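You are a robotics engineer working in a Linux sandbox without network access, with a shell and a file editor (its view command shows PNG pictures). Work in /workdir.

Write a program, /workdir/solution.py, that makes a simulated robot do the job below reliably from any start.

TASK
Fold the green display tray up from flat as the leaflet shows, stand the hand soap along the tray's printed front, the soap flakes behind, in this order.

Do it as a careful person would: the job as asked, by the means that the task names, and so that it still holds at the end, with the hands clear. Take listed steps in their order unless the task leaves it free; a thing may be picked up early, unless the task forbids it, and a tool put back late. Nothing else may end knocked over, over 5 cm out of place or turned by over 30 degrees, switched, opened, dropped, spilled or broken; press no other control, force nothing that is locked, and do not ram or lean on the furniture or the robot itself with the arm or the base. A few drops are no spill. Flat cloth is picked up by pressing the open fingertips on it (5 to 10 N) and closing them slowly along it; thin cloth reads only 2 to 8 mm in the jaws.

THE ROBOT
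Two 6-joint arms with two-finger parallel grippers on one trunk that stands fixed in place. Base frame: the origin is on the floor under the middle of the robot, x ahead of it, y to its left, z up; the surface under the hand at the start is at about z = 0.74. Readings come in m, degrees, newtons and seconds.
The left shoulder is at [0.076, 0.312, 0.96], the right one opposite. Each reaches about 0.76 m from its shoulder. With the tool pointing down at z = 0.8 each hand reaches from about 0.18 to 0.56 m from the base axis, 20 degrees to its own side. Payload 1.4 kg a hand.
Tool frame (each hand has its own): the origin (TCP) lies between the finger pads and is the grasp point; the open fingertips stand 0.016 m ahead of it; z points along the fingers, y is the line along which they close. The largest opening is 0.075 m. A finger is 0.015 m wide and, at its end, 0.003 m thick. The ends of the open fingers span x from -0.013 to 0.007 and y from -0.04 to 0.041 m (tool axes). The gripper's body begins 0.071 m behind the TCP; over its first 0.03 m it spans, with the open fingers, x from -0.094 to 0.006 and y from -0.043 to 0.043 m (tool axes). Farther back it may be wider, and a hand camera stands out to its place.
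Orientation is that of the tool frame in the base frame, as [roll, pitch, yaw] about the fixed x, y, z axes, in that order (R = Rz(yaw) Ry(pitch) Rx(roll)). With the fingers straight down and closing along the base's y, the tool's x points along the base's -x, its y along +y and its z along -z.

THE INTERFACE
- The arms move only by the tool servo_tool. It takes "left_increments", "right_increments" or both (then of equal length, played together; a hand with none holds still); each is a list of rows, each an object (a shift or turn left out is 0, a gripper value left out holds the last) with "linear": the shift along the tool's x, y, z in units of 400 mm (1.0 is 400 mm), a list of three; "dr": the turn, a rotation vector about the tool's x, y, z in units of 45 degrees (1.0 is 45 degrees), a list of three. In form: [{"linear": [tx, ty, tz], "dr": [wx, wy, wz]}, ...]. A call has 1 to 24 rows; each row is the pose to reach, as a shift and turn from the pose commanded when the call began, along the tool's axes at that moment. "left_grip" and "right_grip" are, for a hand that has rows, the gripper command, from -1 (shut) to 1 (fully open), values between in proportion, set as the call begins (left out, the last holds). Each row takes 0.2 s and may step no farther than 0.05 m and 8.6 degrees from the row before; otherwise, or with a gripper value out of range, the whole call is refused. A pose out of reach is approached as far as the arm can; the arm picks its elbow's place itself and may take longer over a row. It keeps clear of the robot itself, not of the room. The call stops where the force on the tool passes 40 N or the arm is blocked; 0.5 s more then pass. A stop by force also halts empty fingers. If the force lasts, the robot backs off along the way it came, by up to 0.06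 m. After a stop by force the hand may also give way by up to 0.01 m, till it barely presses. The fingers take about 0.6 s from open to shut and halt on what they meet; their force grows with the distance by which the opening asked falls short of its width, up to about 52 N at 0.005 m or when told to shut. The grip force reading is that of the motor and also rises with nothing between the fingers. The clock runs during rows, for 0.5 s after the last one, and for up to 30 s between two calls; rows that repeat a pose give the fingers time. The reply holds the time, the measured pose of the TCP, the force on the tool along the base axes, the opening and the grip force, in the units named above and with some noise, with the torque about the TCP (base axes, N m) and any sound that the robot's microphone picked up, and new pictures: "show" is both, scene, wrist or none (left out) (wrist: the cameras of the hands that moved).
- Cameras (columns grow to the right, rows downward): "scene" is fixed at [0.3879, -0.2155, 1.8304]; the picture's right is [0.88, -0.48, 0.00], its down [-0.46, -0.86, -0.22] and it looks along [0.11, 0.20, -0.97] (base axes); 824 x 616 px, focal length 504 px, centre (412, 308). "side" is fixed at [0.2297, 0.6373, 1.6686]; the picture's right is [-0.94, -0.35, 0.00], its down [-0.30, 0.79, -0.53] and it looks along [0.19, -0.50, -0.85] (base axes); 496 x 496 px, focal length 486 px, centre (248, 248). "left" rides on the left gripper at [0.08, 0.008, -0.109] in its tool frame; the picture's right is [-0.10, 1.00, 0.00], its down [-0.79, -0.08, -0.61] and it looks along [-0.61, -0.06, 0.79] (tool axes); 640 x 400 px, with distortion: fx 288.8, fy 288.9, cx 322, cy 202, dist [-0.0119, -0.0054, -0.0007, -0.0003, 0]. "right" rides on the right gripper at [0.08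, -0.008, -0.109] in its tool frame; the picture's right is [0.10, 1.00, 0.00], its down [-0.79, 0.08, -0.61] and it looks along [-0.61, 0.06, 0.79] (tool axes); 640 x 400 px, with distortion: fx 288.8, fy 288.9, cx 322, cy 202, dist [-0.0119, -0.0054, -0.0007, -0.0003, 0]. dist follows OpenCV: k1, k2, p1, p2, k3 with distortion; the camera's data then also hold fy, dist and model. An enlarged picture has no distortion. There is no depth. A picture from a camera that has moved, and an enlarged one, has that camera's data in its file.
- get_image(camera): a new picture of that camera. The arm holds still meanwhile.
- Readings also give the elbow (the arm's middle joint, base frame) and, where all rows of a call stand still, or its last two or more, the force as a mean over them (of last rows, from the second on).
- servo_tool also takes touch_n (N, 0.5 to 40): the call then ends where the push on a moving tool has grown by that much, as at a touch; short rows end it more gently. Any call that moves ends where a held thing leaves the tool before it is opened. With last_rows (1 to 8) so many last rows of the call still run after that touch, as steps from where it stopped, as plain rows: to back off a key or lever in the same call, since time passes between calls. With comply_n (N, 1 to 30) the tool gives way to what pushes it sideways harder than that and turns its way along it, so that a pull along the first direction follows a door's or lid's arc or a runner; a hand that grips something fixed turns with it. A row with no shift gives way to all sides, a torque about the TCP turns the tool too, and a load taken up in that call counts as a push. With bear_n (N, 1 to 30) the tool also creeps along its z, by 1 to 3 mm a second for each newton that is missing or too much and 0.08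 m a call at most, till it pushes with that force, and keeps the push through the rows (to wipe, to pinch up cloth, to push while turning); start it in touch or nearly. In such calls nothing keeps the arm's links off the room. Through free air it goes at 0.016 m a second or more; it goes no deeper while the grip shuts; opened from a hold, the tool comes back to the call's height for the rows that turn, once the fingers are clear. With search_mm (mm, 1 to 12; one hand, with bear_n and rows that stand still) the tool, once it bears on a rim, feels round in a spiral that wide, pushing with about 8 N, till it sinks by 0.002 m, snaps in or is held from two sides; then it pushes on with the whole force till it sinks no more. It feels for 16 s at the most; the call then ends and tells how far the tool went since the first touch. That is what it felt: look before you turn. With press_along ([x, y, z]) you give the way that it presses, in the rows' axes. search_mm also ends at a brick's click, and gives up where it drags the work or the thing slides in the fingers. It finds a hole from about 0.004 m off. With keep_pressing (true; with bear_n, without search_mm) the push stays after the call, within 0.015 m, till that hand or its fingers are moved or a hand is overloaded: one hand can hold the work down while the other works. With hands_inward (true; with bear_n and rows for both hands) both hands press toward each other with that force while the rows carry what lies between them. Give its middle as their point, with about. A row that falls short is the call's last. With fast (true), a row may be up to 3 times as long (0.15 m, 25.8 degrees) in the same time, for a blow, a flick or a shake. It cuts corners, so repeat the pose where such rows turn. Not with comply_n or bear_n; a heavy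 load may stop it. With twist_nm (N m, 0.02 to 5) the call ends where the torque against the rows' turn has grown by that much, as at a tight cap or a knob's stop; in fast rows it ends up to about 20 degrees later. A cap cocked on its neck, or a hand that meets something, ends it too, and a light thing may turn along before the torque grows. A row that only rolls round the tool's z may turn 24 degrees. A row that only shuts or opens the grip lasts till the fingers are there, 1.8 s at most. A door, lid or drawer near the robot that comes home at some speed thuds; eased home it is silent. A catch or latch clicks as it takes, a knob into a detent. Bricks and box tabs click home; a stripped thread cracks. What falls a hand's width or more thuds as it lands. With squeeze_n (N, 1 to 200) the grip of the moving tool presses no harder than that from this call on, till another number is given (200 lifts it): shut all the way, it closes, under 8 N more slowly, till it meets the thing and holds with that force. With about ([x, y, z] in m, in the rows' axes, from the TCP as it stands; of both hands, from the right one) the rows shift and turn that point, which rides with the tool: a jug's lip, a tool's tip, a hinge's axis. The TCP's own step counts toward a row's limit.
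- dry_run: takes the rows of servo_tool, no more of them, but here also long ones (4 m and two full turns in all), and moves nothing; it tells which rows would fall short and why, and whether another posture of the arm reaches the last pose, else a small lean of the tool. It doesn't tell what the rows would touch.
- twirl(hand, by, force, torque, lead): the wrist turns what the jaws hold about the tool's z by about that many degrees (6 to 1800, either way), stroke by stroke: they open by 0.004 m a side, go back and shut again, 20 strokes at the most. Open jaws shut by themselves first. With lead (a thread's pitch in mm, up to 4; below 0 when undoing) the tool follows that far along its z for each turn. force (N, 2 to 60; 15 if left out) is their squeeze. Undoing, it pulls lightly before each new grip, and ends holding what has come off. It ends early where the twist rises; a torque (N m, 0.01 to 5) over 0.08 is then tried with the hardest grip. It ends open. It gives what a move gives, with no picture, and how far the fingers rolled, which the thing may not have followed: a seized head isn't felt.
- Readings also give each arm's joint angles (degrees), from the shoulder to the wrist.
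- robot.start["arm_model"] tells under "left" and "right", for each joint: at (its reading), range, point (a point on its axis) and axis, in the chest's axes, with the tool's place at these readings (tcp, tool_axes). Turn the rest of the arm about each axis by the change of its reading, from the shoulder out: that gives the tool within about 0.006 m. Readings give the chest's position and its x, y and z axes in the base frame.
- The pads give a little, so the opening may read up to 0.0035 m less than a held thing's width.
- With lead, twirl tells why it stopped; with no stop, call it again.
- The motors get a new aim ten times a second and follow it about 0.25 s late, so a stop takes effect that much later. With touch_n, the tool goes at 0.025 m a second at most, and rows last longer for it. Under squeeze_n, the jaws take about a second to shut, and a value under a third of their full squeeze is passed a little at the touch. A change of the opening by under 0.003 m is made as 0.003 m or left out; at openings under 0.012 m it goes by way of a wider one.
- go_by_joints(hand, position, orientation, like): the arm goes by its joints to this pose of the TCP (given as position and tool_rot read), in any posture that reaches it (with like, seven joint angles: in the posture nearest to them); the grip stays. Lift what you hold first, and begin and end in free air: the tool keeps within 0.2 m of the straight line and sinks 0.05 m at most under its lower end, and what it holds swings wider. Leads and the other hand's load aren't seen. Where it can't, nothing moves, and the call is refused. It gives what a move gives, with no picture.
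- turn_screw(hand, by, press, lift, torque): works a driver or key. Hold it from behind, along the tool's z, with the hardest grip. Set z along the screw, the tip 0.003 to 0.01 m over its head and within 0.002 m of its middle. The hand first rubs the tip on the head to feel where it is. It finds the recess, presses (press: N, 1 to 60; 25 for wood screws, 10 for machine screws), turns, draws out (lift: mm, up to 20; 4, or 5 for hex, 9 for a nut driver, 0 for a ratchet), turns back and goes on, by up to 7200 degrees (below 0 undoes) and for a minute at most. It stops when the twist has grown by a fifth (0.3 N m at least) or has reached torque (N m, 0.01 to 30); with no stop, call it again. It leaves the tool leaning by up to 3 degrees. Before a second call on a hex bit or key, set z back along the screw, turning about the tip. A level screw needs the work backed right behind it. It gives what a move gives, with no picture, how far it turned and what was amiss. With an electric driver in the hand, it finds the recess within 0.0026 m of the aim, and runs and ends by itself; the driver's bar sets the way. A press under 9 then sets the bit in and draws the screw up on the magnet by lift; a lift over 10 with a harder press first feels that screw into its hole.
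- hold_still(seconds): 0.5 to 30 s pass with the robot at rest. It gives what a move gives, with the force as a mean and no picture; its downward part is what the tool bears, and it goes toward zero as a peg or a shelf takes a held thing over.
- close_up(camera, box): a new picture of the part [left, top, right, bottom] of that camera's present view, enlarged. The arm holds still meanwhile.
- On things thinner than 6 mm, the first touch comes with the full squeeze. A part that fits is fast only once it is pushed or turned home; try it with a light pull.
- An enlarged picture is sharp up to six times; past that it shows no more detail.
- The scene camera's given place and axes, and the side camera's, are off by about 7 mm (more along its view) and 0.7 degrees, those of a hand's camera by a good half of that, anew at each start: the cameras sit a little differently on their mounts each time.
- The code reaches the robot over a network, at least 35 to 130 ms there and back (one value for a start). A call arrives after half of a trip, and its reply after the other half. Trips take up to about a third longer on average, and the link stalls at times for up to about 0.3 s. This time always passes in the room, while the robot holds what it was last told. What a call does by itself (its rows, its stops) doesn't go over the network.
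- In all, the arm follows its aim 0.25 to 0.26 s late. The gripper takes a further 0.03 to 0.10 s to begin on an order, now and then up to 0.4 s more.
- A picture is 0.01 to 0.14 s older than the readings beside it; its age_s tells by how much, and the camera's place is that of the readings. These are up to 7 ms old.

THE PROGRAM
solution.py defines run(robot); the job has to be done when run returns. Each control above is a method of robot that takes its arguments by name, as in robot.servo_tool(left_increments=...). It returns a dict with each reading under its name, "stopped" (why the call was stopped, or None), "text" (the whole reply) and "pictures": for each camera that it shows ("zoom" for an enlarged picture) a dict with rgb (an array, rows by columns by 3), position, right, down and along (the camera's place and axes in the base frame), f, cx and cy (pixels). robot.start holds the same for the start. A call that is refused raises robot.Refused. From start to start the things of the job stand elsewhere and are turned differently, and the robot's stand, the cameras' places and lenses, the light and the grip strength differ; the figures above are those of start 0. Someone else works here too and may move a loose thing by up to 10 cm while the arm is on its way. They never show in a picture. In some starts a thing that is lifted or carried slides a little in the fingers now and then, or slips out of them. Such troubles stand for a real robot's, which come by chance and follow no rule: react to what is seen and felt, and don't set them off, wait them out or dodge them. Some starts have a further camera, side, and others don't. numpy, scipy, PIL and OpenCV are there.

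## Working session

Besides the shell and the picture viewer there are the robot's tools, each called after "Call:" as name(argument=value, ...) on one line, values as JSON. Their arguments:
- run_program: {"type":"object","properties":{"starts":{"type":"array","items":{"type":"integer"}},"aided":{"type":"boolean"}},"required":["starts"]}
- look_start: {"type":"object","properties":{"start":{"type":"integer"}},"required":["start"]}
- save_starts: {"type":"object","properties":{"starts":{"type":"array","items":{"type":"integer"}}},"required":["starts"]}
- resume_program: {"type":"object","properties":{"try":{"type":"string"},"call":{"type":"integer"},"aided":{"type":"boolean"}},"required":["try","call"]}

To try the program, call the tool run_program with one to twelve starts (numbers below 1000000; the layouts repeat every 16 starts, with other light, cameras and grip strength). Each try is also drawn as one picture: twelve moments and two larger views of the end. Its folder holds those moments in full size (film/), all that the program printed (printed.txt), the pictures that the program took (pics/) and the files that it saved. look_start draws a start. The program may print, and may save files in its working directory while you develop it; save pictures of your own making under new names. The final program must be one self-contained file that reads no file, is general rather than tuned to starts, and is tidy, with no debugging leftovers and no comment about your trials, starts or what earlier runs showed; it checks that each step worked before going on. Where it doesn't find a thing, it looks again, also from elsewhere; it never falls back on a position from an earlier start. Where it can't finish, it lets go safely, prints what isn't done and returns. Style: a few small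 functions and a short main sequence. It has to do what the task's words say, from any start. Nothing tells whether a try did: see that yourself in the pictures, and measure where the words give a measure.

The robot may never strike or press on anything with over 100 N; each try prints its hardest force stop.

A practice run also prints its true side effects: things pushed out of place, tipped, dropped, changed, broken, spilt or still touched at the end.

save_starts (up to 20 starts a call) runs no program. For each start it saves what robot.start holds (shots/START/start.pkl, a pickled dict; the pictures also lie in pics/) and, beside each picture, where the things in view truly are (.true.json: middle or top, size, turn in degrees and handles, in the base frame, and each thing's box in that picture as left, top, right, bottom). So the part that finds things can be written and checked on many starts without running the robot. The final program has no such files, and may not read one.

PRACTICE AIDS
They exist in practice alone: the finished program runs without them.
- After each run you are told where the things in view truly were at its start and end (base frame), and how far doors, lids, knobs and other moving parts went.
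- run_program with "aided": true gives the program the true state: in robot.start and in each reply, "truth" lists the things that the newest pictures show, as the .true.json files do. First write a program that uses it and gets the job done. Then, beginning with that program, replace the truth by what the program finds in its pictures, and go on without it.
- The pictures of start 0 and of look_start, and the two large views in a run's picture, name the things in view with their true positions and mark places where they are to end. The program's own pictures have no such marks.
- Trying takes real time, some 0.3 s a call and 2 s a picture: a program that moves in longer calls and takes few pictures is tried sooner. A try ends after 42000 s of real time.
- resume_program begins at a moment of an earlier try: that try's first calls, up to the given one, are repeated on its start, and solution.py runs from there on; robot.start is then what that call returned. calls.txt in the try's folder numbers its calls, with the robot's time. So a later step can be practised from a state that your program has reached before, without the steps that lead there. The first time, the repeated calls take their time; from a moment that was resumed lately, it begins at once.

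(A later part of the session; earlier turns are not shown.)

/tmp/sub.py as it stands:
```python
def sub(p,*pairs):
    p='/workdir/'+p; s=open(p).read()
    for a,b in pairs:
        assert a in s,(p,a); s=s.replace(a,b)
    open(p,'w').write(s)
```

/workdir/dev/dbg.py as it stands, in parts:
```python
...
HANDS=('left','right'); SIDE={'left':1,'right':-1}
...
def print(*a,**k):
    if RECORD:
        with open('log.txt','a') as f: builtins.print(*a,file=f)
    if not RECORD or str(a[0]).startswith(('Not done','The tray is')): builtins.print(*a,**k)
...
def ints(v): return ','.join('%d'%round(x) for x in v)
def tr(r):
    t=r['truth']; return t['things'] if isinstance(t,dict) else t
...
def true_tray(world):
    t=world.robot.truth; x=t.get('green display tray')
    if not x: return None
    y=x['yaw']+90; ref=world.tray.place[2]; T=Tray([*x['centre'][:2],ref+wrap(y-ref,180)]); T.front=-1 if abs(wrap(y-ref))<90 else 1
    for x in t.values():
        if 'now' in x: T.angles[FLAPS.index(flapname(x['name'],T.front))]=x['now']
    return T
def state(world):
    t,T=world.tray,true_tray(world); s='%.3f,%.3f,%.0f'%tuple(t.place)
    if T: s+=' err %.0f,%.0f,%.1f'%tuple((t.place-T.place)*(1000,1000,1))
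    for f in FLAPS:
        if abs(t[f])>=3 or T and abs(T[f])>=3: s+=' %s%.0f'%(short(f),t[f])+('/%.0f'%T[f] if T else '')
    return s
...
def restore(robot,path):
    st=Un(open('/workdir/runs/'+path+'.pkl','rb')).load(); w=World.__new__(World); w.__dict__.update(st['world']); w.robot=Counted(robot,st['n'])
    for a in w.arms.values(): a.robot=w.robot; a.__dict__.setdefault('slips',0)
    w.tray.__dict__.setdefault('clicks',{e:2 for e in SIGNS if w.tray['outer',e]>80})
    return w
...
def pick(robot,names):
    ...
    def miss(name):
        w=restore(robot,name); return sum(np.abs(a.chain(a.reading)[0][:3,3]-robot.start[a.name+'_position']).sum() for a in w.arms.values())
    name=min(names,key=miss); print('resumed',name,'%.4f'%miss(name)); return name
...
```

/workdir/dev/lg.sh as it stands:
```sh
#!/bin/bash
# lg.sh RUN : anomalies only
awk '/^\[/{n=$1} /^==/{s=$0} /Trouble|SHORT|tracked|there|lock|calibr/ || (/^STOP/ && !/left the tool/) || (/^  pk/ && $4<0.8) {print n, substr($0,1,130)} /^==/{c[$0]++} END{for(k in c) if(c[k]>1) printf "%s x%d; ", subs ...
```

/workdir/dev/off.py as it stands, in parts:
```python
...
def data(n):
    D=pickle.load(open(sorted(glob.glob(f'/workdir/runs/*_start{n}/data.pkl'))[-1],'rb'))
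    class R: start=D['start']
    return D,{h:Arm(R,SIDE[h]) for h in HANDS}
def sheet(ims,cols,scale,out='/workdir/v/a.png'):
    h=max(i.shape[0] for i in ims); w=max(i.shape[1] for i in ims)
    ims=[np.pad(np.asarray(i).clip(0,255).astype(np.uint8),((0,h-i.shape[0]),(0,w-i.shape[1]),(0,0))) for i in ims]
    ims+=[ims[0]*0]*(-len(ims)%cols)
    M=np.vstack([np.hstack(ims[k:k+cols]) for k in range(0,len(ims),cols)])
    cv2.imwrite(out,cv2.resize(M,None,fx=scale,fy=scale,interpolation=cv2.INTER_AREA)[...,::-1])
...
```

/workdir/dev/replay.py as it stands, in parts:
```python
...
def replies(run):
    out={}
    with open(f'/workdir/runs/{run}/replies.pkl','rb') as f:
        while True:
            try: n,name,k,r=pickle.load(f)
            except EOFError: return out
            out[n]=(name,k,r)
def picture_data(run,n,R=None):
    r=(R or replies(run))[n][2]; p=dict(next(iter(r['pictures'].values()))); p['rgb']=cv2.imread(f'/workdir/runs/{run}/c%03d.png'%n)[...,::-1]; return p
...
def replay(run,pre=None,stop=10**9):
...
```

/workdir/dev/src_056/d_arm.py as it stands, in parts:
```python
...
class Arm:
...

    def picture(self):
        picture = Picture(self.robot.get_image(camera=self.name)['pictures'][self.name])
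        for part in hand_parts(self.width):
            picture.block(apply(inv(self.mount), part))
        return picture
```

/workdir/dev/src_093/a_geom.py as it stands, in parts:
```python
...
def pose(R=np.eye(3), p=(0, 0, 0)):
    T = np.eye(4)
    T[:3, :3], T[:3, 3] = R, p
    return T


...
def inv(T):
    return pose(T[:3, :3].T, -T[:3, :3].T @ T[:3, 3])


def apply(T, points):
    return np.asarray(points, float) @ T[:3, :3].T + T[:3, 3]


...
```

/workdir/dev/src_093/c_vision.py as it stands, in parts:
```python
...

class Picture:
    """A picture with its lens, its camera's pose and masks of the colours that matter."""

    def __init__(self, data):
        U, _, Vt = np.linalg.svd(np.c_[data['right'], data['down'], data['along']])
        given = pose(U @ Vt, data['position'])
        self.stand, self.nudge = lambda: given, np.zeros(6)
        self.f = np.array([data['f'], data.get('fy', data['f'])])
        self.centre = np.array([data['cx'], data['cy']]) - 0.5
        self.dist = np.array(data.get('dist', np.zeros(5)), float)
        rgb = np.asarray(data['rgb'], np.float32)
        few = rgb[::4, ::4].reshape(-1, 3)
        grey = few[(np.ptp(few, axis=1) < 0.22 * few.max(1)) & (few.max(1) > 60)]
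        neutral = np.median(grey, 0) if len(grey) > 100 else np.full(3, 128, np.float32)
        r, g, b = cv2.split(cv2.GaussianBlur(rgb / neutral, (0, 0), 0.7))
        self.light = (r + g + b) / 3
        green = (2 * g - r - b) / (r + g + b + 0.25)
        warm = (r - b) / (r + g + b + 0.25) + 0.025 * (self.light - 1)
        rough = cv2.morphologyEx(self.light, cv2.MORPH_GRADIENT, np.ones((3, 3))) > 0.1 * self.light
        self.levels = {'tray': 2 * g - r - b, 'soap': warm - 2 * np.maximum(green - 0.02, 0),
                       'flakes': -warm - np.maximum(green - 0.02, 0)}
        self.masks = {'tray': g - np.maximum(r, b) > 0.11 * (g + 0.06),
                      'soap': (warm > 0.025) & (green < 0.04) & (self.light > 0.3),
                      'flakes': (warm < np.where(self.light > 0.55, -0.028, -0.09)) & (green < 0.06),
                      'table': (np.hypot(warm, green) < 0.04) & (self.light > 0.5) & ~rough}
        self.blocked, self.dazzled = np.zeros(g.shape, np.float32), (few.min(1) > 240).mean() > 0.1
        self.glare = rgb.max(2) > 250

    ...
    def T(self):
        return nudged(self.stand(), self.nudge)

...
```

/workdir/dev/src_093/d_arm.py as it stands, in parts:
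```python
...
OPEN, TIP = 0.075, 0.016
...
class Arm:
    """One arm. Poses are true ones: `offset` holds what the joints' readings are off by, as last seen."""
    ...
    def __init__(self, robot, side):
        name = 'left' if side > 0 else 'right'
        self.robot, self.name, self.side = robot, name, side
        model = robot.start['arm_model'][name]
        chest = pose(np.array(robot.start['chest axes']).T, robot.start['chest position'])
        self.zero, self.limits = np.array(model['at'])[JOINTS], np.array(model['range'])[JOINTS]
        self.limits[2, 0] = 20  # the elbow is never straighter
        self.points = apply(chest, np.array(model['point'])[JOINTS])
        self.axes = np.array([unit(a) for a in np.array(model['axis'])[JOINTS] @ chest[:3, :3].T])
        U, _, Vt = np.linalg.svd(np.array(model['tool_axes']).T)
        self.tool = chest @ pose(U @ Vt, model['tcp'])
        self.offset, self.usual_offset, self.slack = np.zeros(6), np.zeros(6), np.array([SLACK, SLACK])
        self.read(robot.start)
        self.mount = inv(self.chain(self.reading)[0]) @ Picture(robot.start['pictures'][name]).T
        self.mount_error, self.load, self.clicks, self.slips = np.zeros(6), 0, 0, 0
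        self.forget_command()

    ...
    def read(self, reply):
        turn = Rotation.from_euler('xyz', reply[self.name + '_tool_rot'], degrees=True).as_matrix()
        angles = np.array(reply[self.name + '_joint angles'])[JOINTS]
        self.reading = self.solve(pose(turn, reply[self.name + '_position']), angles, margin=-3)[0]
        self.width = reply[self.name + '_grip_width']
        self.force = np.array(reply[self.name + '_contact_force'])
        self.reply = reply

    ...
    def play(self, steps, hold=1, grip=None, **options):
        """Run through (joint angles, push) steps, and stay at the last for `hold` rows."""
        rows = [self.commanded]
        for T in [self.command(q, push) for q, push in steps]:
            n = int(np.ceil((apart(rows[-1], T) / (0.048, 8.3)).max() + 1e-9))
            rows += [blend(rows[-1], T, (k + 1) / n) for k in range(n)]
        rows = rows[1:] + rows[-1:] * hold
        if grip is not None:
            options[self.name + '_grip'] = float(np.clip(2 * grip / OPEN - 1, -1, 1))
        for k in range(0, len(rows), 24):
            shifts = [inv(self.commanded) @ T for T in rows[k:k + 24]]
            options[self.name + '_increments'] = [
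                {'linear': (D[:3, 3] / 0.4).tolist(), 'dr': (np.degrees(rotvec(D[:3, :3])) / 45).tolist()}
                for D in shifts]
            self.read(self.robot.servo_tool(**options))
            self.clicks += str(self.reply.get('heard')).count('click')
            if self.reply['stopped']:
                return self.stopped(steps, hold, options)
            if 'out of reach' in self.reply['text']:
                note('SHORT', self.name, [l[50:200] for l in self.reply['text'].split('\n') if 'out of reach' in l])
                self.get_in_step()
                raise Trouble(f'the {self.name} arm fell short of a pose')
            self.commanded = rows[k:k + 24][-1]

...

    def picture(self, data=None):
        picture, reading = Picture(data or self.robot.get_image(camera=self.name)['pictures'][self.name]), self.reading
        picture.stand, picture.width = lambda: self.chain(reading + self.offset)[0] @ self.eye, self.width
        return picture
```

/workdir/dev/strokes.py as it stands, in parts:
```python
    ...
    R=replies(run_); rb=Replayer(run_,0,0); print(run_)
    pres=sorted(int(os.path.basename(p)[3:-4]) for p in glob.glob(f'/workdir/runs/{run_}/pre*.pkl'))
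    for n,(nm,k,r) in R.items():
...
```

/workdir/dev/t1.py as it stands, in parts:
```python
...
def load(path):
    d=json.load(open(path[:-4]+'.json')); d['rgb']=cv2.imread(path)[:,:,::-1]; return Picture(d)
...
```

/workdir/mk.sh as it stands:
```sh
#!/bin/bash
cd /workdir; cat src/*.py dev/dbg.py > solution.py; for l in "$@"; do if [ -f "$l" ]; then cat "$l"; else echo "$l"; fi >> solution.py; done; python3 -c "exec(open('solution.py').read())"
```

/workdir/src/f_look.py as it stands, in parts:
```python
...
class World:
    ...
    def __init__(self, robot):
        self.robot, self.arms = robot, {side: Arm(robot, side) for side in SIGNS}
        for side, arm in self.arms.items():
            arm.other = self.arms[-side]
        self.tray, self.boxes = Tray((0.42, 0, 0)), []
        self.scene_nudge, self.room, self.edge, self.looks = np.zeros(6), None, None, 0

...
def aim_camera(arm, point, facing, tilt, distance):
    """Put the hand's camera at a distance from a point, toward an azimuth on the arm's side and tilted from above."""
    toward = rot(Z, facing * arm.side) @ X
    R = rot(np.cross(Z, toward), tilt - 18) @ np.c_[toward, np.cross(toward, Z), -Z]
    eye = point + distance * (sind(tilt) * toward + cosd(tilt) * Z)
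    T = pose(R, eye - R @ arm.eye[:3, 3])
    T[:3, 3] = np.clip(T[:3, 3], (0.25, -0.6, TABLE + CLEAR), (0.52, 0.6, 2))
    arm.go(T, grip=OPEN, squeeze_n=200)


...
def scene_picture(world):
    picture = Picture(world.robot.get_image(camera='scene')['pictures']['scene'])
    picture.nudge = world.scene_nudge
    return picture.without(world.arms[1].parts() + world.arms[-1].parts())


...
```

```bash
cd /workdir; rm -rf runs/*/pics; for s in 48 50 51 55 57 59 60 61 63; do echo "--- $s"; dev/lg.sh 096_start$s | grep -v "^\S* *calibrated\|STOP" | cut -c1-150 | paste -sd'|' | tr -s ' '; done; echo; cut -c1-170 runs/096_start62/log.txt | head -70
```

```text
--- 48
[439] lock 16 9.8 2|[439] tracked [0.86 0.8 0.83]|[557] lock 16 12.2 2|[630] pk 648 l 0.72 tip 0,0,0 s 5,0,1,0,0,-1|raise the long walls x11; roll the right end over x2; stand soap box 1 in the tray x2; press the right end home x2; press the left end home x2; roll t
--- 50
[37] pk 95 r 0.79 tip 0,0,0 f -1,0,0,0,1,0|[121] Trouble: stopped in row 19 (right hand): the force on the tool passed its limit at 40 N (the readings are from after the stop); th|[268] Trouble: stopped in row 13 (right hand): the force on the tool passed its limit at 40 N (the readings are from after the stop); th|[443] lock 16 8.2 2|[565] lock 16 11.4 2|[565] tracked [0.82 0.82 0.79]|[612] tracked [0.84]|raise the long walls x11; roll the right end over x2; roll the left end over x2; fold the left ears in x2; 
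--- 51
[37] Trouble: stopped in row 20 (left hand): the held thing left the tool; the commanded pose is now the measured one|[85] Trouble: stopped in row 6 (left hand): the held thing left the tool; the commanded pose is now the measured one|[125] pk 156 l 0.00 tip 0,0,0 s 0,0,0,0,0,0|[125] Trouble: the soap is not where it was|[375] Trouble: stopped in row 1 (right hand): the force on the tool passed its limit at 40 N (the readings are from after the stop); the|[399] tracked [0.83 0.83 0.82]|[422] tracked [0.88]|[534] lock 16 9.0 2|[612] tracked [0.89 0.88 0.87]|[659] lock 16 12.2 2|[747] there soap [ 0.4178 -0.0726] 132.92578 174|raise the long walls x13; roll the right end over x3; stand soap box 1 in the tray x2; press the right end home x2; roll the left end over x2; fold th
--- 55
[232] tracked [0.81 0.81 0.8 ]|[296] tracked [0.86 0.85 0.84]|[343] tracked [0.87]|[457] Trouble: an end was not tucked in|[530] lock 16 8.2 2|[605] Trouble: stopped in row 23 (left hand): the force on the tool passed its limit at 40 N (the readings are from after the stop); the|[663] lock 16 11.4 2|[663] tracked [0.81 0.8 0.8 ]|[715] tracked [0.86]|[727] tracked [0.76]|[727] there soap [ 0.4246 -0.0601] 133.6084 174|[768] tracked [0.83]|[802] tracked [0.81]|raise the long walls x11; roll the right end over x3; roll the left end over x4; fold the left ears in x2; 
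--- 57
[123] Trouble: stopped in row 23 (left hand): the force on the tool passed its limit at 40 N (the readings are from after the stop); the|[418] lock 16 9.8 2|[418] tracked [0.77 0.83 0.81]|[534] lock 16 10.6 2|[534] tracked [0.83 0.83 0.82]|raise the long walls x9; roll the right end over x2; press the right end home x2; press the left end home x2; roll the left end over x2; fold the left
--- 59
[44] pk 62 r 0.66 tip 0,0,0 f -2,0,3,0,1,0|[295] tracked [0.83]|[414] lock 16 9.0 2|[535] lock 16 8.2 2|[619] there soap [ 0.4168 -0.0703] 124.14746 174|[664] there soap [ 0.4175 -0.008 ] 75.08984 95|raise the long walls x9; roll the right end over x2; press the right end home x2; press the left end home x2; roll the left end over x2; fold the left
--- 60
[110] Trouble: stopped in row 21 (left hand): the force on the tool passed its limit at 40 N (the readings are from after the stop); the|[295] tracked [0.79 0.78 0.78]|[317] tracked [0.84]|[432] lock 16 9.8 2|[432] tracked [0.79 0.87 0.87]|[548] lock 16 12.2 2|[604] there soap [ 0.4234 -0.076 ] 133.5664 174|raise the long walls x11; roll the right end over x2; press the left end home x2; roll the left end over x2; fold the left ears in x2; 
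--- 61
[352] lock 16 9.0 2|[485] lock 16 11.4 2|[485] tracked [0.88 0.87 0.87]|[689] pk 720 r 0.79 tip 0,-3,-1 T 0,1,0 f 0,-3,1,-1,-1,-3|raise the long walls x7; roll the right end over x2; stand soap box 1 in the tray x2; press the right end home x2; press the left end home x2; stand f
--- 63
[442] lock 16 10.6 2|[543] tracked [0.83 0.83 0.83]|[571] lock 16 12.2 2|[642] pk 659 l 0.79 tip 0,0,0 s 6,-4,1,4,2,-6|raise the long walls x11; roll the right end over x2; stand soap box 1 in the tray x2; press the right end home x2; press the left end home x2; roll t

calibrated 0.97 [0.6 0.9 0.5 3.  1.7 0.3] [-0.6  0.9  0.3  3.4 -0.2 -1.4]
  box soap [0.5506 0.0599] 0.75 False
  box soap [0.2693 0.3152] 0.79 False
  box soap [0.3969 0.3151] 0.75 False
  box soap [0.5507 0.0601] 0.75 False
  box soap [0.2694 0.3159] 0.82 False
  box soap [0.3971 0.315 ] 0.73 False
  box soap [0.3978 0.3162] 1.00 True
  box flakes [ 0.4988 -0.2067] 0.80 False
  box flakes [ 0.4    -0.3534] 0.64 False
  box flakes [ 0.4986 -0.2069] 0.82 False
  box flakes [ 0.4024 -0.3518] 0.71 False
  box flakes [ 0.4016 -0.3533] 0.88 True
edge 0.180 s[0.55 0.06] s[0.27 0.32] s[0.4  0.32] f[ 0.5  -0.21] f[ 0.4  -0.35]
[50] 158s 0.344,0.011,8 err -15,-0,0.7
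== raise the long walls
  aside soap [0.2694 0.3159] [0.255 0.52 ]
  pk 61 l 0.89 tip 1,-1,0 s -1,3,0,0,0,-4
  grip 90 0 0 0.0519
  pk 69 l 1.00 tip 0,0,0 s -1,0,0,1,0,0
  aside soap [0.3978 0.3162] [0.4  0.52]
  pk 76 l 0.00 tip 0,0,0 s 0,0,0,0,0,0
Trouble: the soap is not where it was
  box soap [0.4335 0.2238] 0.77 False
  box soap [0.4337 0.2236] 0.76 False
[80] 238s 0.345,0.011,8 err -14,-0,0.7
== raise the long walls
  aside flakes [ 0.4016 -0.3533] [ 0.4   -0.535]
  pk 109 r 1.00 tip 1,1,2 f -1,-1,0,0,0,1
  grip 90 0 0 0.0551
  pk 117 r 0.83 tip 0,0,0 f -1,0,2,0,1,-1
  aside soap [0.4337 0.2236] [0.435 0.52 ]
  pk 124 l 0.57 tip 0,0,0 s 0,0,0,0,0,0
Trouble: the soap is not where it was
  box soap [0.4333 0.2242] 0.64 False
  box soap [0.4339 0.2243] 0.64 False
  box soap [0.435  0.2229] 0.97 True
[128] 335s 0.345,0.012,8 err -14,1,0.8
== raise the long walls
  aside soap [0.435  0.2229] [0.435 0.52 ]
  pk 163 l 0.21 tip 0,0,0 s 0,0,0,0,0,0
Trouble: the soap is not where it was
  box soap [0.434  0.2246] 0.71 False
  box soap [0.4344 0.2243] 0.70 False
  box soap [0.4349 0.2228] 0.92 True
[167] 399s 0.345,0.012,8 err -14,1,0.7
== raise the long walls
  aside soap [0.4349 0.2228] [0.435 0.52 ]
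  pk 201 l 0.35 tip 0,0,0 s 0,0,0,0,0,0
Trouble: the soap is not where it was
  box soap [0.4338 0.2246] 0.73 False
  box soap [0.4341 0.2243] 0.73 False
  box soap [0.4351 0.2229] 0.90 True
[205] 460s 0.345,0.012,8 err -14,1,0.8
== raise the long walls
  aside soap [0.4351 0.2229] [0.435 0.52 ]
  pk 239 l 0.18 tip 0,0,0 s 0,0,0,0,0,0
Trouble: the soap is not where it was
  box soap [0.4331 0.2239] 0.64 False
  box soap [0.4335 0.2239] 0.64 False
  box soap [0.4352 0.2232] 0.92 True
[243] 522s 0.345,0.012,8 err -14,1,0.7
== raise the long walls
  aside soap [0.4352 0.2232] [0.435 0.52 ]
  pk 278 l 0.60 tip 0,0,0 s 0,0,0,0,0,0
Trouble: the soap is not where it was
  box soap [0.4339 0.2248] 0.70 False
  box soap [0.4342 0.2244] 0.71 False
  box soap [0.4351 0.2227] 0.92 True
[282] 586s 0.345,0.011,8 err -14,0,0.8
```

View /workdir/runs/096_start62/film.png

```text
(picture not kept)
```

```bash
cd /workdir && cat dev/pk.py; python3 dev/pk.py 096_start62 128 163 2>&1 | tail -3; cp v/a.png v/b.png;  python3 dev/pk.py 096_start62 80 124 2>&1 | tail -1; python3 -c "
import cv2,numpy as np
a,b=cv2.imread('v/a.png'),cv2.imread('v/b.png'); print(a.shape,b.shape); cv2.imwrite('v/a.png',np.vstack([a,b]))"
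```

```text
# python3 dev/pk.py run pre call,call...   -> draws the peeks at these calls after the fit
exec(open('/workdir/dev/replay.py').read())
run_,pre,calls=sys.argv[1],int(sys.argv[2]),eval('['+sys.argv[3]+']'); IMS=[]
_fit2=fit
def fit(sightings,unknowns,reaches):
    s=_fit2(sightings,unknowns,reaches)
    n=WORLD.robot.n
    if n in calls and len({id(p.levels) for p,t in sightings})==1:
        p=sightings[0][0]; IMS.append(show(run_,n,p,[t for _,t in sightings],5))
    return s
replay(run_,pre,max(calls)); sheet(IMS,2,1.0 if len(IMS)>1 else 2)
  pk 163 l 0.21 tip 0,0,0 s 0,0,0,0,0,0
Trouble: the soap is not where it was
stop 164
stop 125
(800, 2560, 3) (800, 2560, 3)
```

View /workdir/v/a.png

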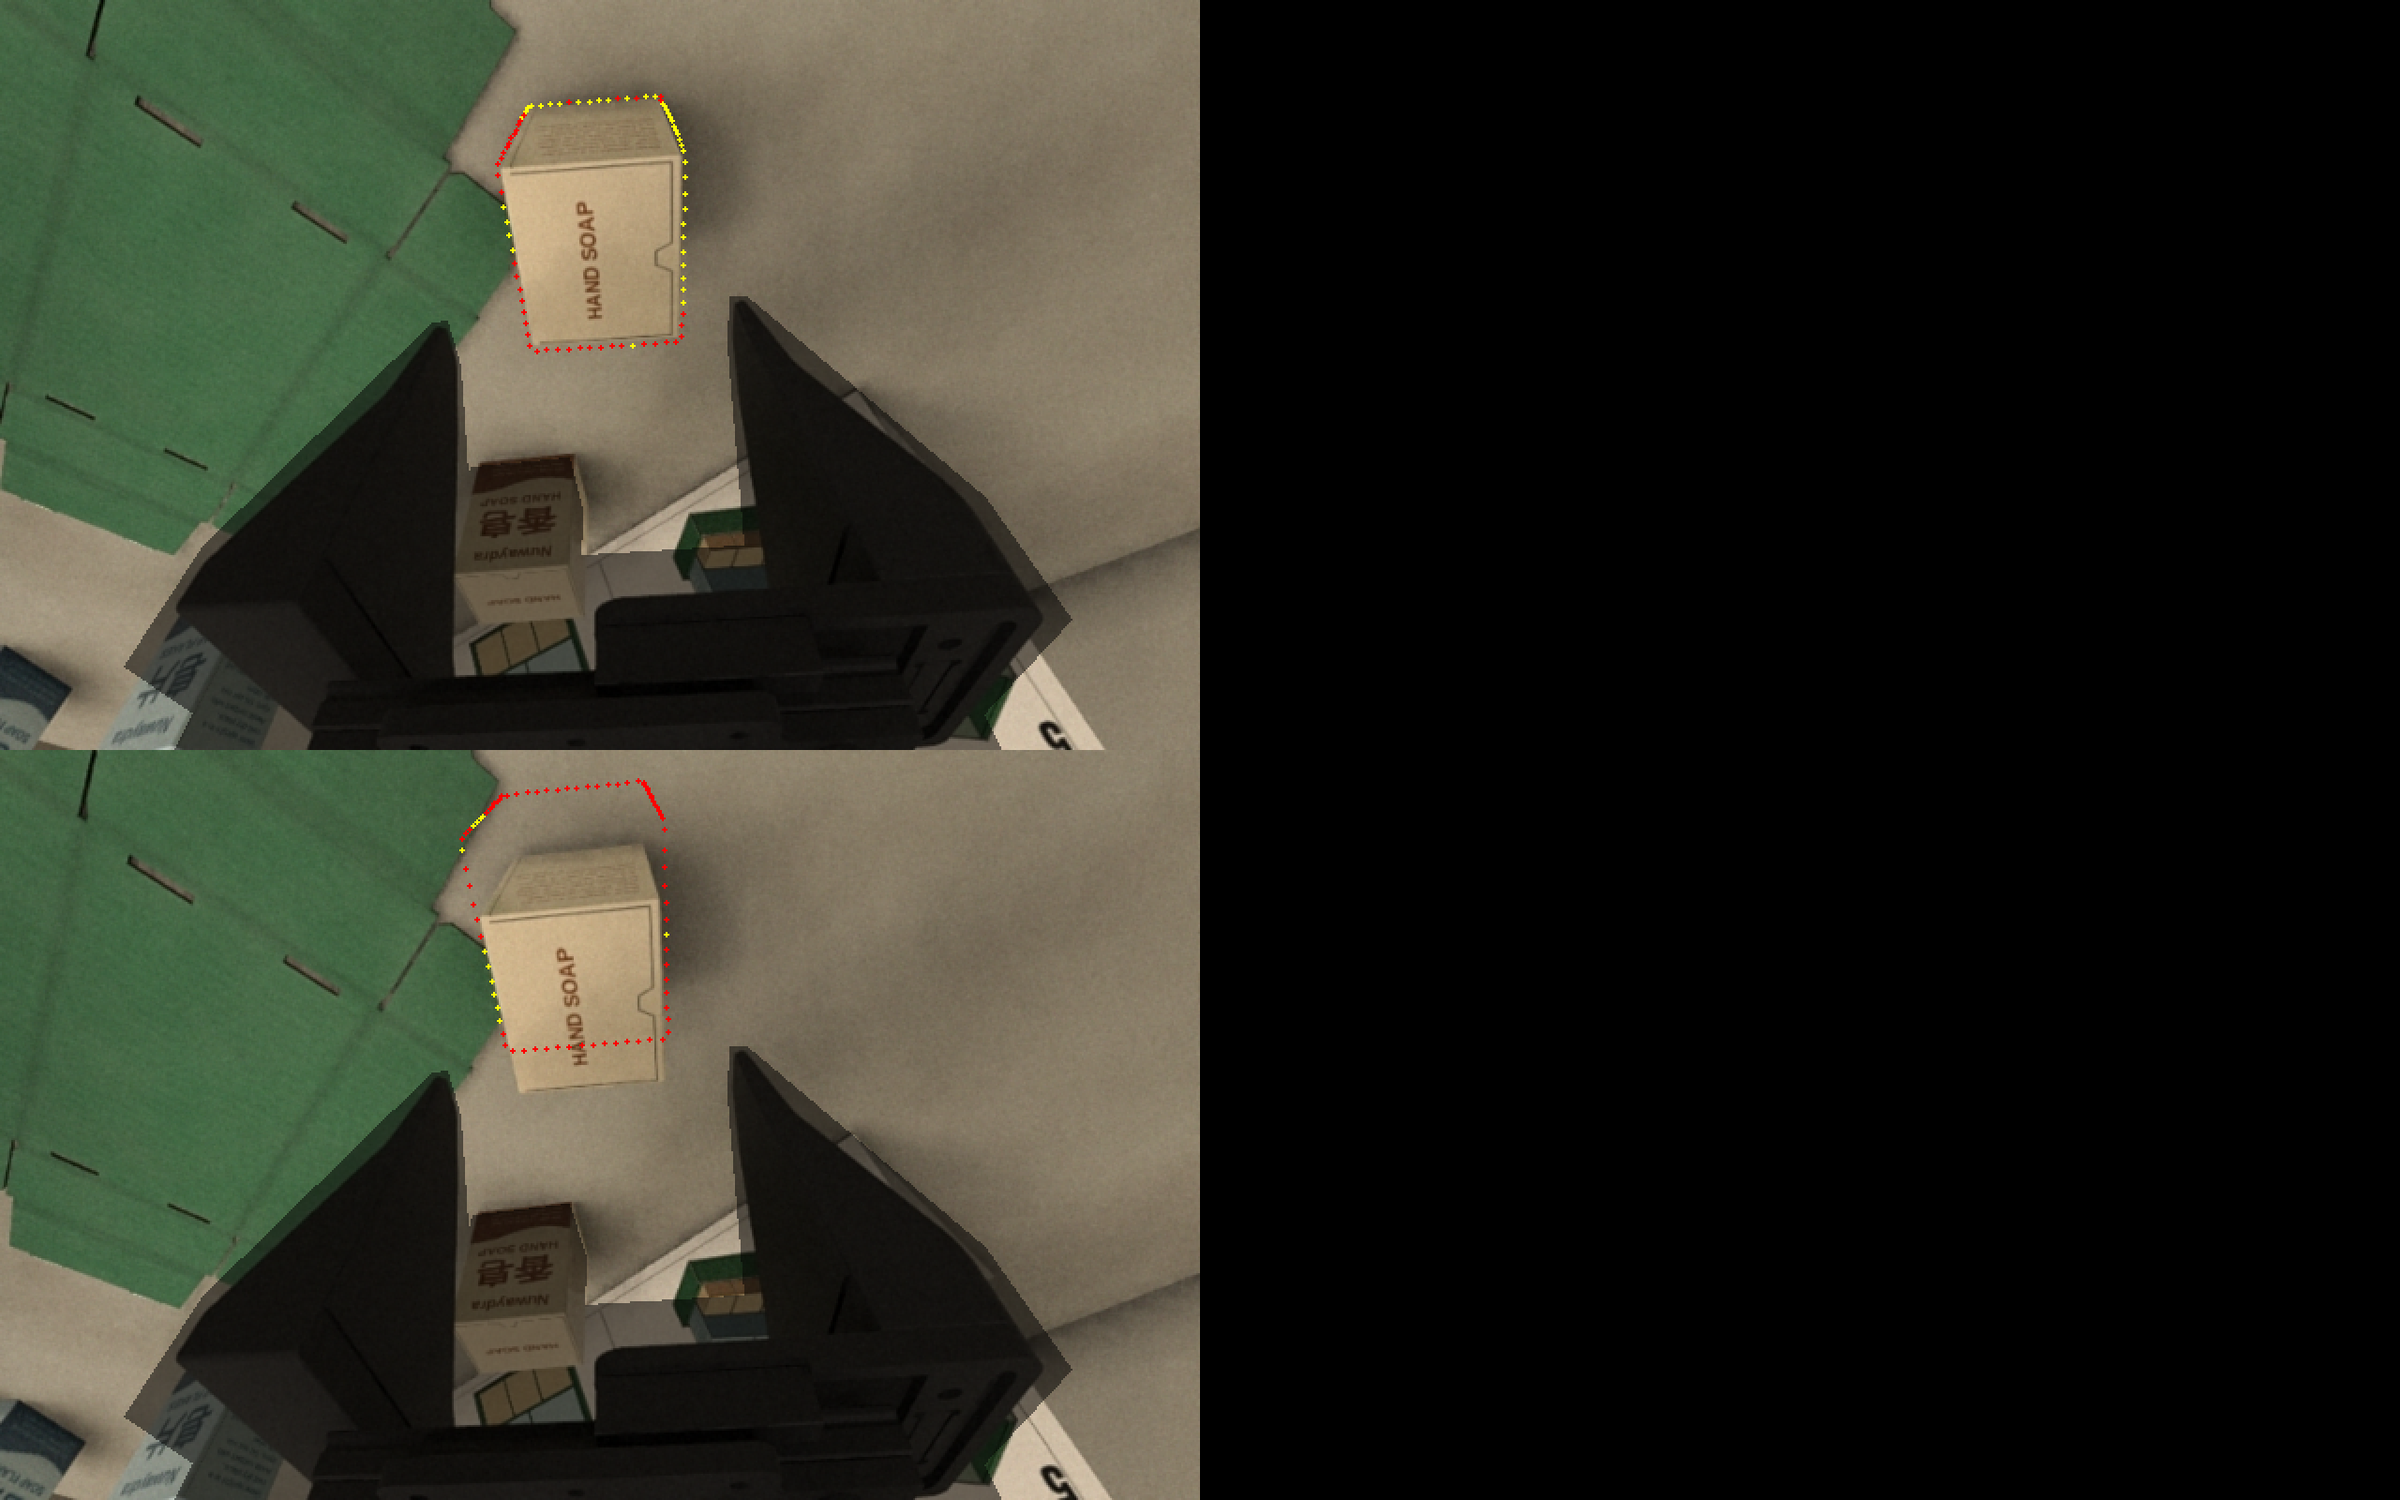

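```bash
cd /workdir && cat > /tmp/t.py <<'EOF'
exec(open('/workdir/dev/replay.py').read())
R=replies('096_start62'); ims=[]
for n in (163,124,61):
    d=picture_data('096_start62',n,R); p=Picture(d); rgb=d['rgb'].astype(np.float32)
    few=rgb[::4,::4].reshape(-1,3); s=np.ptp(few,axis=1)/few.max(1); g=few[(s<0.22)&(few.max(1)>60)]
    print(n,len(g),np.median(g,0),np.median(few[(s<0.33)&(few.max(1)>60)],0),np.histogram(s[few.max(1)>60],np.arange(0,0.5,0.04))[0])
    ims+=[np.dstack([p.masks['soap'],p.masks['tray'],p.masks['flakes']])*255]
sheet(ims,3,0.6)
# saturation of the dominant colour in all shots
out=[]
for f in sorted(glob.glob('/workdir/shots/*/start.pkl')):
    S=pickle.load(open(f,'rb'))
    for c in ('scene','left','right'):
        few=np.asarray(S['pictures'][c]['rgb'],np.float32)[::4,::4].reshape(-1,3); s=np.ptp(few,axis=1)/(few.max(1)+1e-3)
        m=np.median(few[(s<0.35)&(few.max(1)>60)],0); out.append(((m[0]-m[2])/m.max(),(2*m[1]-m[0]-m[2])/m.sum(),m.max()))
out=np.array(out); print(np.percentile(out,[0,2,10,50,90,98,100],axis=0))
EOF
python3 /tmp/t.py
```

```text
163 1219 [140. 139. 120.] [127. 116.  96.] [   1   79  174  130  307 2635 4152 1138 3282  610   73   33]
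124 1226 [139. 134. 115.] [128.5 117.   97. ] [   0   85  176  112  282 2809 3984 1105 3393  557   85   24]
61 1750 [151. 140. 119.] [149. 136. 114.] [   2    0    9   79  212 4458 1920  979  703  143   47   47]
[[ -0.1149   0.0022  92.    ]
 [ -0.0436   0.0071 105.34  ]
 [  0.0176   0.0119 113.    ]
 [  0.098    0.0257 130.    ]
 [  0.1758   0.0377 156.3   ]
 [  0.2143   0.0437 166.66  ]
 [  0.2521   0.0476 254.    ]]/tmp/t.py:5: RuntimeWarning: invalid value encountered in divide
  few=rgb[::4,::4].reshape(-1,3); s=np.ptp(few,axis=1)/few.max(1); g=few[(s<0.22)&(few.max(1)>60)]
```

View /workdir/v/a.png

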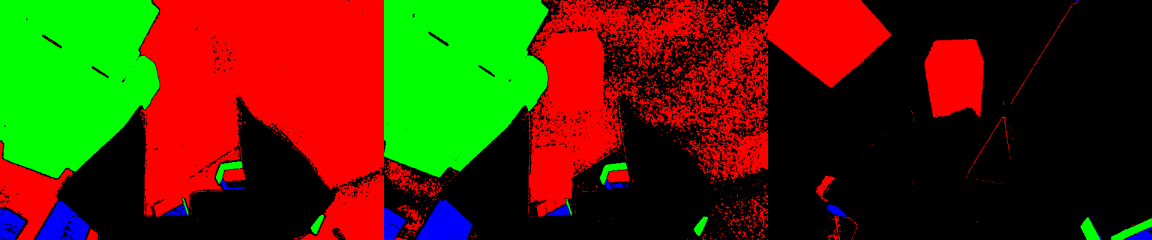

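```bash
cd /workdir && cat > /tmp/e2.py <<'EOF'
exec(open('/workdir/dev/sub.py').read())
sub('src/c_vision.py',
("""class Picture:
    \"\"\"A picture with its lens, its camera's pose and masks of the colours that matter.\"\"\"

    def __init__(self, data):
        U, _, Vt = np.linalg.svd(np.c_[data['right'], data['down'], data['along']])
        given = pose(U @ Vt, data['position'])
        self.stand, self.nudge = lambda: given, np.zeros(6)
""","""def camera_pose(data):
    U, _, Vt = np.linalg.svd(np.c_[data['right'], data['down'], data['along']])
    return pose(U @ Vt, data['position'])


def table_colour(pixels, tints):
    \"\"\"The colour of the grey table among these pixels; `tints` gathers what their camera has shown it as.\"\"\"
    pixels = pixels[pixels.max(1) > 60]
    tint = pixels / pixels.mean(1, keepdims=True)
    greyish = (np.abs(tint[:, 0] - tint[:, 2]) < 0.38) & (np.abs(tint[:, 1] - 1) < 0.1)
    if greyish.sum() > 100:
        tints.append(np.median(tint[greyish], 0))
    usual = np.median(tints or [np.ones(3)], 0)
    grey = pixels[np.abs(tint - usual).max(1) < 0.05]
    return np.median(grey, 0) if len(grey) > 100 else 128 * usual


class Picture:
    \"\"\"A picture with its lens, its camera's pose and masks of the colours that matter.\"\"\"

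    def __init__(self, data, tints):
        given = camera_pose(data)
        self.stand, self.nudge = lambda: given, np.zeros(6)
"""),
("""        grey = few[(np.ptp(few, axis=1) < 0.22 * few.max(1)) & (few.max(1) > 60)]
        neutral = np.median(grey, 0) if len(grey) > 100 else np.full(3, 128, np.float32)
        r, g, b = cv2.split(cv2.GaussianBlur(rgb / neutral, (0, 0), 0.7))
""","""        r, g, b = cv2.split(cv2.GaussianBlur(rgb / np.float32(table_colour(few, tints)), (0, 0), 0.7))
"""))
sub('src/d_arm.py',
("@ Picture(robot.start['pictures'][name]).T\n","@ camera_pose(robot.start['pictures'][name])\n"),
("self.mount_error, self.load, self.clicks, self.slips = np.zeros(6), 0, 0, 0","self.mount_error, self.tints = np.zeros(6), []\n        self.load, self.clicks, self.slips = 0, 0, 0"),
("""    def picture(self, data=None):
        picture, reading = Picture(data or self.robot.get_image(camera=self.name)['pictures'][self.name]), self.reading
""","""    def picture(self):
        picture, reading = Picture(self.robot.get_image(camera=self.name)['pictures'][self.name], self.tints), self.reading
"""))
sub('src/f_look.py',
("self.scene_nudge, self.room, self.edge, self.looks = np.zeros(6), None, None, 0","self.scene_nudge, self.scene_tints = np.zeros(6), []\n        self.room, self.edge, self.looks = None, None, 0"),
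("['pictures']['scene'])\n","['pictures']['scene'], world.scene_tints)\n"))
sub('dev/dbg.py',("a.__dict__.setdefault('slips',0)","a.__dict__.setdefault('tints',[])\n    w.__dict__.setdefault('scene_tints',[])"))
EOF
python3 /tmp/e2.py; cat > dev/stops.py <<'EOF'
# python3 dev/stops.py RUN... : where force stops happened (call stack and the readings round them)
exec(open('/workdir/dev/replay.py').read())
import traceback,re
print_=builtins.print
def print(*a,**k): pass
_st=Arm.stopped
def stopped(self,steps,hold,options):
    if 'force' in self.reply['stopped']:
        S=[f for f in traceback.extract_stack() if f.filename=='<string>' and f.name not in('attempt','play','work','stopped','replay','glide','swing')]
        P=inv(WORLD.tray.T)@self.T; T=true_tray(WORLD)
        print_('  ',WORLD.robot.n,self.name,'>'.join(f'{f.name}:{f.lineno}' for f in S),self.reply['stopped'][11:18],'of',len(options[self.name+'_increments']),'tip',ints(1000*apply(P,TIP*Z)),'F',ints(self.force),'w %.0f'%(1000*self.width),'q',ints(self.q),state(WORLD)[:90]); raise Stop
    return _st(self,steps,hold,options)
Arm.stopped=stopped
for run_ in sys.argv[1:]:
    R=replies(run_); pres=sorted(int(re.findall(r'pre(\d+)',f)[0]) for f in glob.glob(f'/workdir/runs/{run_}/pre*.pkl'))
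    for n,(nm,k,r) in R.items():
        if isinstance(r,dict) and r.get('stopped') and 'force' in r['stopped']:
            print_(run_,n); replay(run_,max([p for p in pres if p<n] or [None]),n)
EOF
python3 dev/stops.py 096_start50 096_start51 096_start55 > v/r1.txt & python3 dev/stops.py 096_start57 096_start60 > v/r2.txt; wait; cat v/r1.txt v/r2.txt; python3 - <<'EOF'
import builtins
exec(open('/workdir/dev/replay.py').read())
replay('096_start62',None,128)
EOF
```

```text
096_start50 138
   138 right raise_wall:192>stroke:104 row 19  of 24 tip -83,-60,16 F 1,0,2 w 48 q 40,48,94,43,59,-6 0.375,-0.016,-44 err -9,5,-0.4 W-2/8
096_start50 284
   284 right raise_wall:192>stroke:104 row 13  of 24 tip 81,-60,10 F 2,0,4 w 46 q 39,46,93,34,106,-22 0.374,-0.002,-30 err -4,3,0.4 W+23/46 W-79/81
096_start51 395
   395 right raise_wall:192>stroke:108 row 1 ( of 5 tip 92,-61,7 F 2,2,1 w 75 q 36,47,90,40,98,-23 0.359,-0.001,-31 err -9,-4,-0.0 W+22/41 W-82/83
096_start55 626
   626 right close_end:271>stroke:104 row 23  of 23 tip -8,-189,20 F 0,-1,1 w 40 q 32,61,72,73,123,40 0.387,0.004,1 err -3,-4,-0.9 W+88/87 W-88/88 E++84/90 E-+88/90 O+90/89 T+90/88 I+90/91 E+-
096_start57 140
   140 left raise_wall:192>stroke:104 row 23  of 24 tip -82,60,19 F 3,-1,1 w 48 q 40,58,75,73,65,-49 0.368,0.005,7 err -8,-1,-0.4 W-1/12
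096_start60 127
   127 left raise_wall:192>stroke:104 row 21  of 24 tip -81,61,14 F 0,-1,2 w 48 q 42,58,74,67,65,-37 0.385,-0.012,15 err -2,-5,0.4 W-1/8
calibrated 0.97 [0.6 0.9 0.5 3.  1.7 0.3] [-0.6  0.8  0.4  3.4 -0.2 -1.4]
  box soap [0.551 0.06 ] 0.78 False
  box soap [0.2693 0.3152] 0.80 False
  box soap [0.3972 0.3147] 0.69 False
  box soap [0.551 0.06 ] 0.77 False
  box soap [0.2694 0.3157] 0.81 False
  box soap [0.3977 0.3149] 0.69 False
  box soap [0.3979 0.3163] 0.99 True
  box flakes [ 0.4989 -0.2068] 0.85 False
  box flakes [ 0.4048 -0.3499] 0.67 False
  box flakes [ 0.4987 -0.2071] 0.85 False
  box flakes [ 0.4029 -0.3516] 0.72 False
  box flakes [ 0.4015 -0.3534] 0.88 True
edge 0.180 s[0.55 0.06] s[0.27 0.32] s[0.4  0.32] f[ 0.5  -0.21] f[ 0.4  -0.35]
[50] 18s 0.344,0.011,8 err -15,-0,0.7
== raise the long walls
  aside soap [0.2694 0.3157] [0.255 0.52 ]
  pk 61 l 0.81 tip 0,0,0 s -2,4,0,0,0,-4
  grip 90 0 0 0.0519
  pk 69 l 1.00 tip 0,0,0 s -1,0,0,1,0,0
  aside soap [0.3979 0.3163] [0.4  0.52]
  pk 76 l 0.00 tip 0,0,0 s 0,0,0,0,0,0
Trouble: the soap is not where it was
  box soap [0.4336 0.2233] 0.75 False
  box soap [0.4338 0.2234] 0.75 False
[80] 21s 0.345,0.011,8 err -14,-0,0.6
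== raise the long walls
  aside flakes [ 0.4015 -0.3534] [ 0.4   -0.535]
  pk 109 r 0.99 tip 1,1,2 f -1,-1,0,0,0,0
  grip 90 0 0 0.0551
  pk 117 r 0.84 tip 0,0,0 f -1,0,2,0,1,-1
  aside soap [0.4338 0.2234] [0.435 0.52 ]
  pk 124 l 0.92 tip -2,1,2 s -6,3,0,0,0,-2
stop 129
```

```bash
cd /workdir && cat > dev/slips.py <<'EOF'
# python3 dev/slips.py RUN... : boxes that left the fingers
exec(open('/workdir/dev/replay.py').read())
for run_ in sys.argv[1:]:
    R=replies(run_); held={}
    for n,(nm,k,r) in R.items():
        if not isinstance(r,dict) or nm!='servo_tool': continue
        for h in HANDS:
            if k.get('squeeze_n')==18 and h+'_increments' in k: held[h]=(n,r[h+'_position'])
            elif h+'_grip' in k: held.pop(h,None)
            if h in held and r['stopped']:
                print(run_,n,h,'gripped at',*held[h],'now',r[h+'_position'],'w',r[h+'_grip_width'],r['stopped'][:60],r.get('heard'),len(k.get(h+'_increments',[])))
                for m in range(n,n+30):
                    t=R.get(m,(0,0,{}))[2].get('truth')
                    if t:
                        B=[x for x in tr(R[m][2]) if x['name'].endswith('box') and np.hypot(*(np.array(x['centre'])-r[h+'_position'])[:2])<0.15]
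                        if B: print('   ',m,[(x['name'][:6],x['centre'],x['yaw']) for x in B]); break
                held.pop(h)
EOF
python3 dev/slips.py $(ls runs | grep "09[36]") 2>&1 | cut -c1-260
```

```text
093_start38 824 left gripped at 823 [0.4502, 0.2582, 0.8125] now [0.4548, 0.2571, 0.8445] w 0.0293 stopped in row 8 (left hand): the held thing left the tool;  None 21
    824 [('hand s', [0.457, 0.256, 0.78], 173.0)]
093_start40 758 left gripped at 757 [0.3325, 0.517, 0.82] now [0.4334, 0.4172, 0.8535] w 0.0267 stopped in row 13 (left hand): the held thing left the tool; None 24
    758 [('hand s', [0.398, 0.446, 0.78], 17.0)]
096_start51 81 left gripped at 80 [0.4104, 0.2453, 0.8132] now [0.4708, 0.4436, 0.8436] w 0.0371 stopped in row 20 (left hand): the held thing left the tool; thud 24
    81 [('hand s', [0.355, 0.518, 0.78], -142.0), ('hand s', [0.495, 0.319, 0.78], -72.0), ('hand s', [0.465, 0.417, 0.78], -152.0)]
096_start51 121 left gripped at 120 [0.4603, 0.4222, 0.8113] now [0.4663, 0.4269, 0.8489] w 0.0368 stopped in row 6 (left hand): the held thing left the tool;  None 21
    121 [('hand s', [0.355, 0.518, 0.78], -142.0), ('hand s', [0.495, 0.319, 0.78], -72.0), ('hand s', [0.468, 0.419, 0.78], -150.0)]
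```

```bash
cd /workdir && cat > /tmp/t.py <<'EOF'
exec(open('/workdir/dev/replay.py').read())
def old(few):
    g=few[(np.ptp(few,axis=1)<0.22*few.max(1))&(few.max(1)>60)]
    return np.median(g,0) if len(g)>100 else np.full(3,128.)
def diff(a,b): return np.r_[100*np.abs(a/a.mean()-b/b.mean()).max(),100*(b.mean()/a.mean()-1)]
for run_ in sorted(glob.glob('/workdir/runs/096*')):
    run_=os.path.basename(run_); R=replies(run_); T={c:[] for c in('scene','left','right')}; D={c:[] for c in T}
    for n,(nm,k,r) in R.items():
        if nm=='get_image':
            few=picture_data(run_,n,R)['rgb'].astype(np.float32)[::4,::4].reshape(-1,3); c=k['camera']
            D[c].append([n,*diff(old(few),table_colour(few,T[c]))])
    print(run_,*[f"{c[0]} tint {np.median(T[c],0).round(2)} chroma {np.median(d[:,1]):.1f}/{d[:,1].max():.1f}@{d[d[:,1].argmax(),0]:.0f} light {d[:,2].min():.0f}..{d[:,2].max():.0f};" for c in T for d in [np.array(D[c])]])
EOF
python3 /tmp/t.py
```

```text
096_start48 s tint [1.04 1.02 0.93] chroma 0.6/0.6@365 light -1..0; l tint [1.03 1.03 0.93] chroma 0.5/0.7@679 light -3..2; r tint [1.04 1.03 0.93] chroma 0.6/6.5@834 light -1..1;
096_start50 s tint [1.06 1.   0.93] chroma 0.5/0.5@7 light 0..0; l tint [1.   1.01 0.99] chroma 0.4/1.2@53 light -1..3; r tint [0.99 1.02 0.99] chroma 0.5/2.1@757 light -1..3;
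096_start51 s tint [1.08 1.02 0.89] chroma 0.1/0.6@299 light -1..0; l tint [1.06 1.02 0.92] chroma 0.4/0.9@23 light 0..2; r tint [1.07 1.02 0.91] chroma 0.5/4.3@872 light -1..2;
096_start55 s tint [1.09 1.02 0.89] chroma 0.6/0.8@238 light -2..-0; l tint [1.08 1.03 0.89] chroma 0.4/1.0@23 light -1..1; r tint [1.07 1.03 0.9 ] chroma 0.7/2.4@41 light -1..2;
096_start57 s tint [1.06 1.04 0.9 ] chroma 0.1/0.6@240 light -1..-1; l tint [1.04 1.04 0.92] chroma 0.4/0.6@109 light 0..1; r tint [1.07 1.03 0.9 ] chroma 0.4/3.6@784 light -0..4;
096_start59 s tint [1.04 1.03 0.93] chroma 0.1/0.6@50 light -1..0; l tint [1.05 1.02 0.93] chroma 0.5/0.7@119 light -0..1; r tint [1.07 1.02 0.9 ] chroma 0.4/5.3@769 light -0..3;
096_start60 s tint [1.04 1.03 0.92] chroma 0.1/0.6@117 light -1..0; l tint [1.01 1.04 0.94] chroma 0.6/1.8@181 light -2..3; r tint [1.06 1.03 0.9 ] chroma 0.5/4.1@69 light -2..2;
096_start61 s tint [1.07 1.02 0.91] chroma 0.6/0.8@160 light -2..-0; l tint [1.07 1.02 0.91] chroma 0.6/1.9@250 light -0..4; r tint [1.03 1.03 0.94] chroma 0.7/9.0@720 light -1..3;
096_start62 s tint [1.07 1.03 0.9 ] chroma 0.5/0.8@134 light -1..-0; l tint [1.12 1.02 0.86] chroma 2.4/8.3@316 light -22..4; r tint [1.07 1.03 0.89] chroma 0.5/1.7@33 light -1..0;
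096_start63 s tint [1.05 1.03 0.92] chroma 0.5/0.6@348 light -1..0; l tint [1.05 1.03 0.92] chroma 0.4/0.8@230 light -0..2; r tint [0.98 1.04 0.98] chroma 0.5/4.8@839 light -0..2;
```

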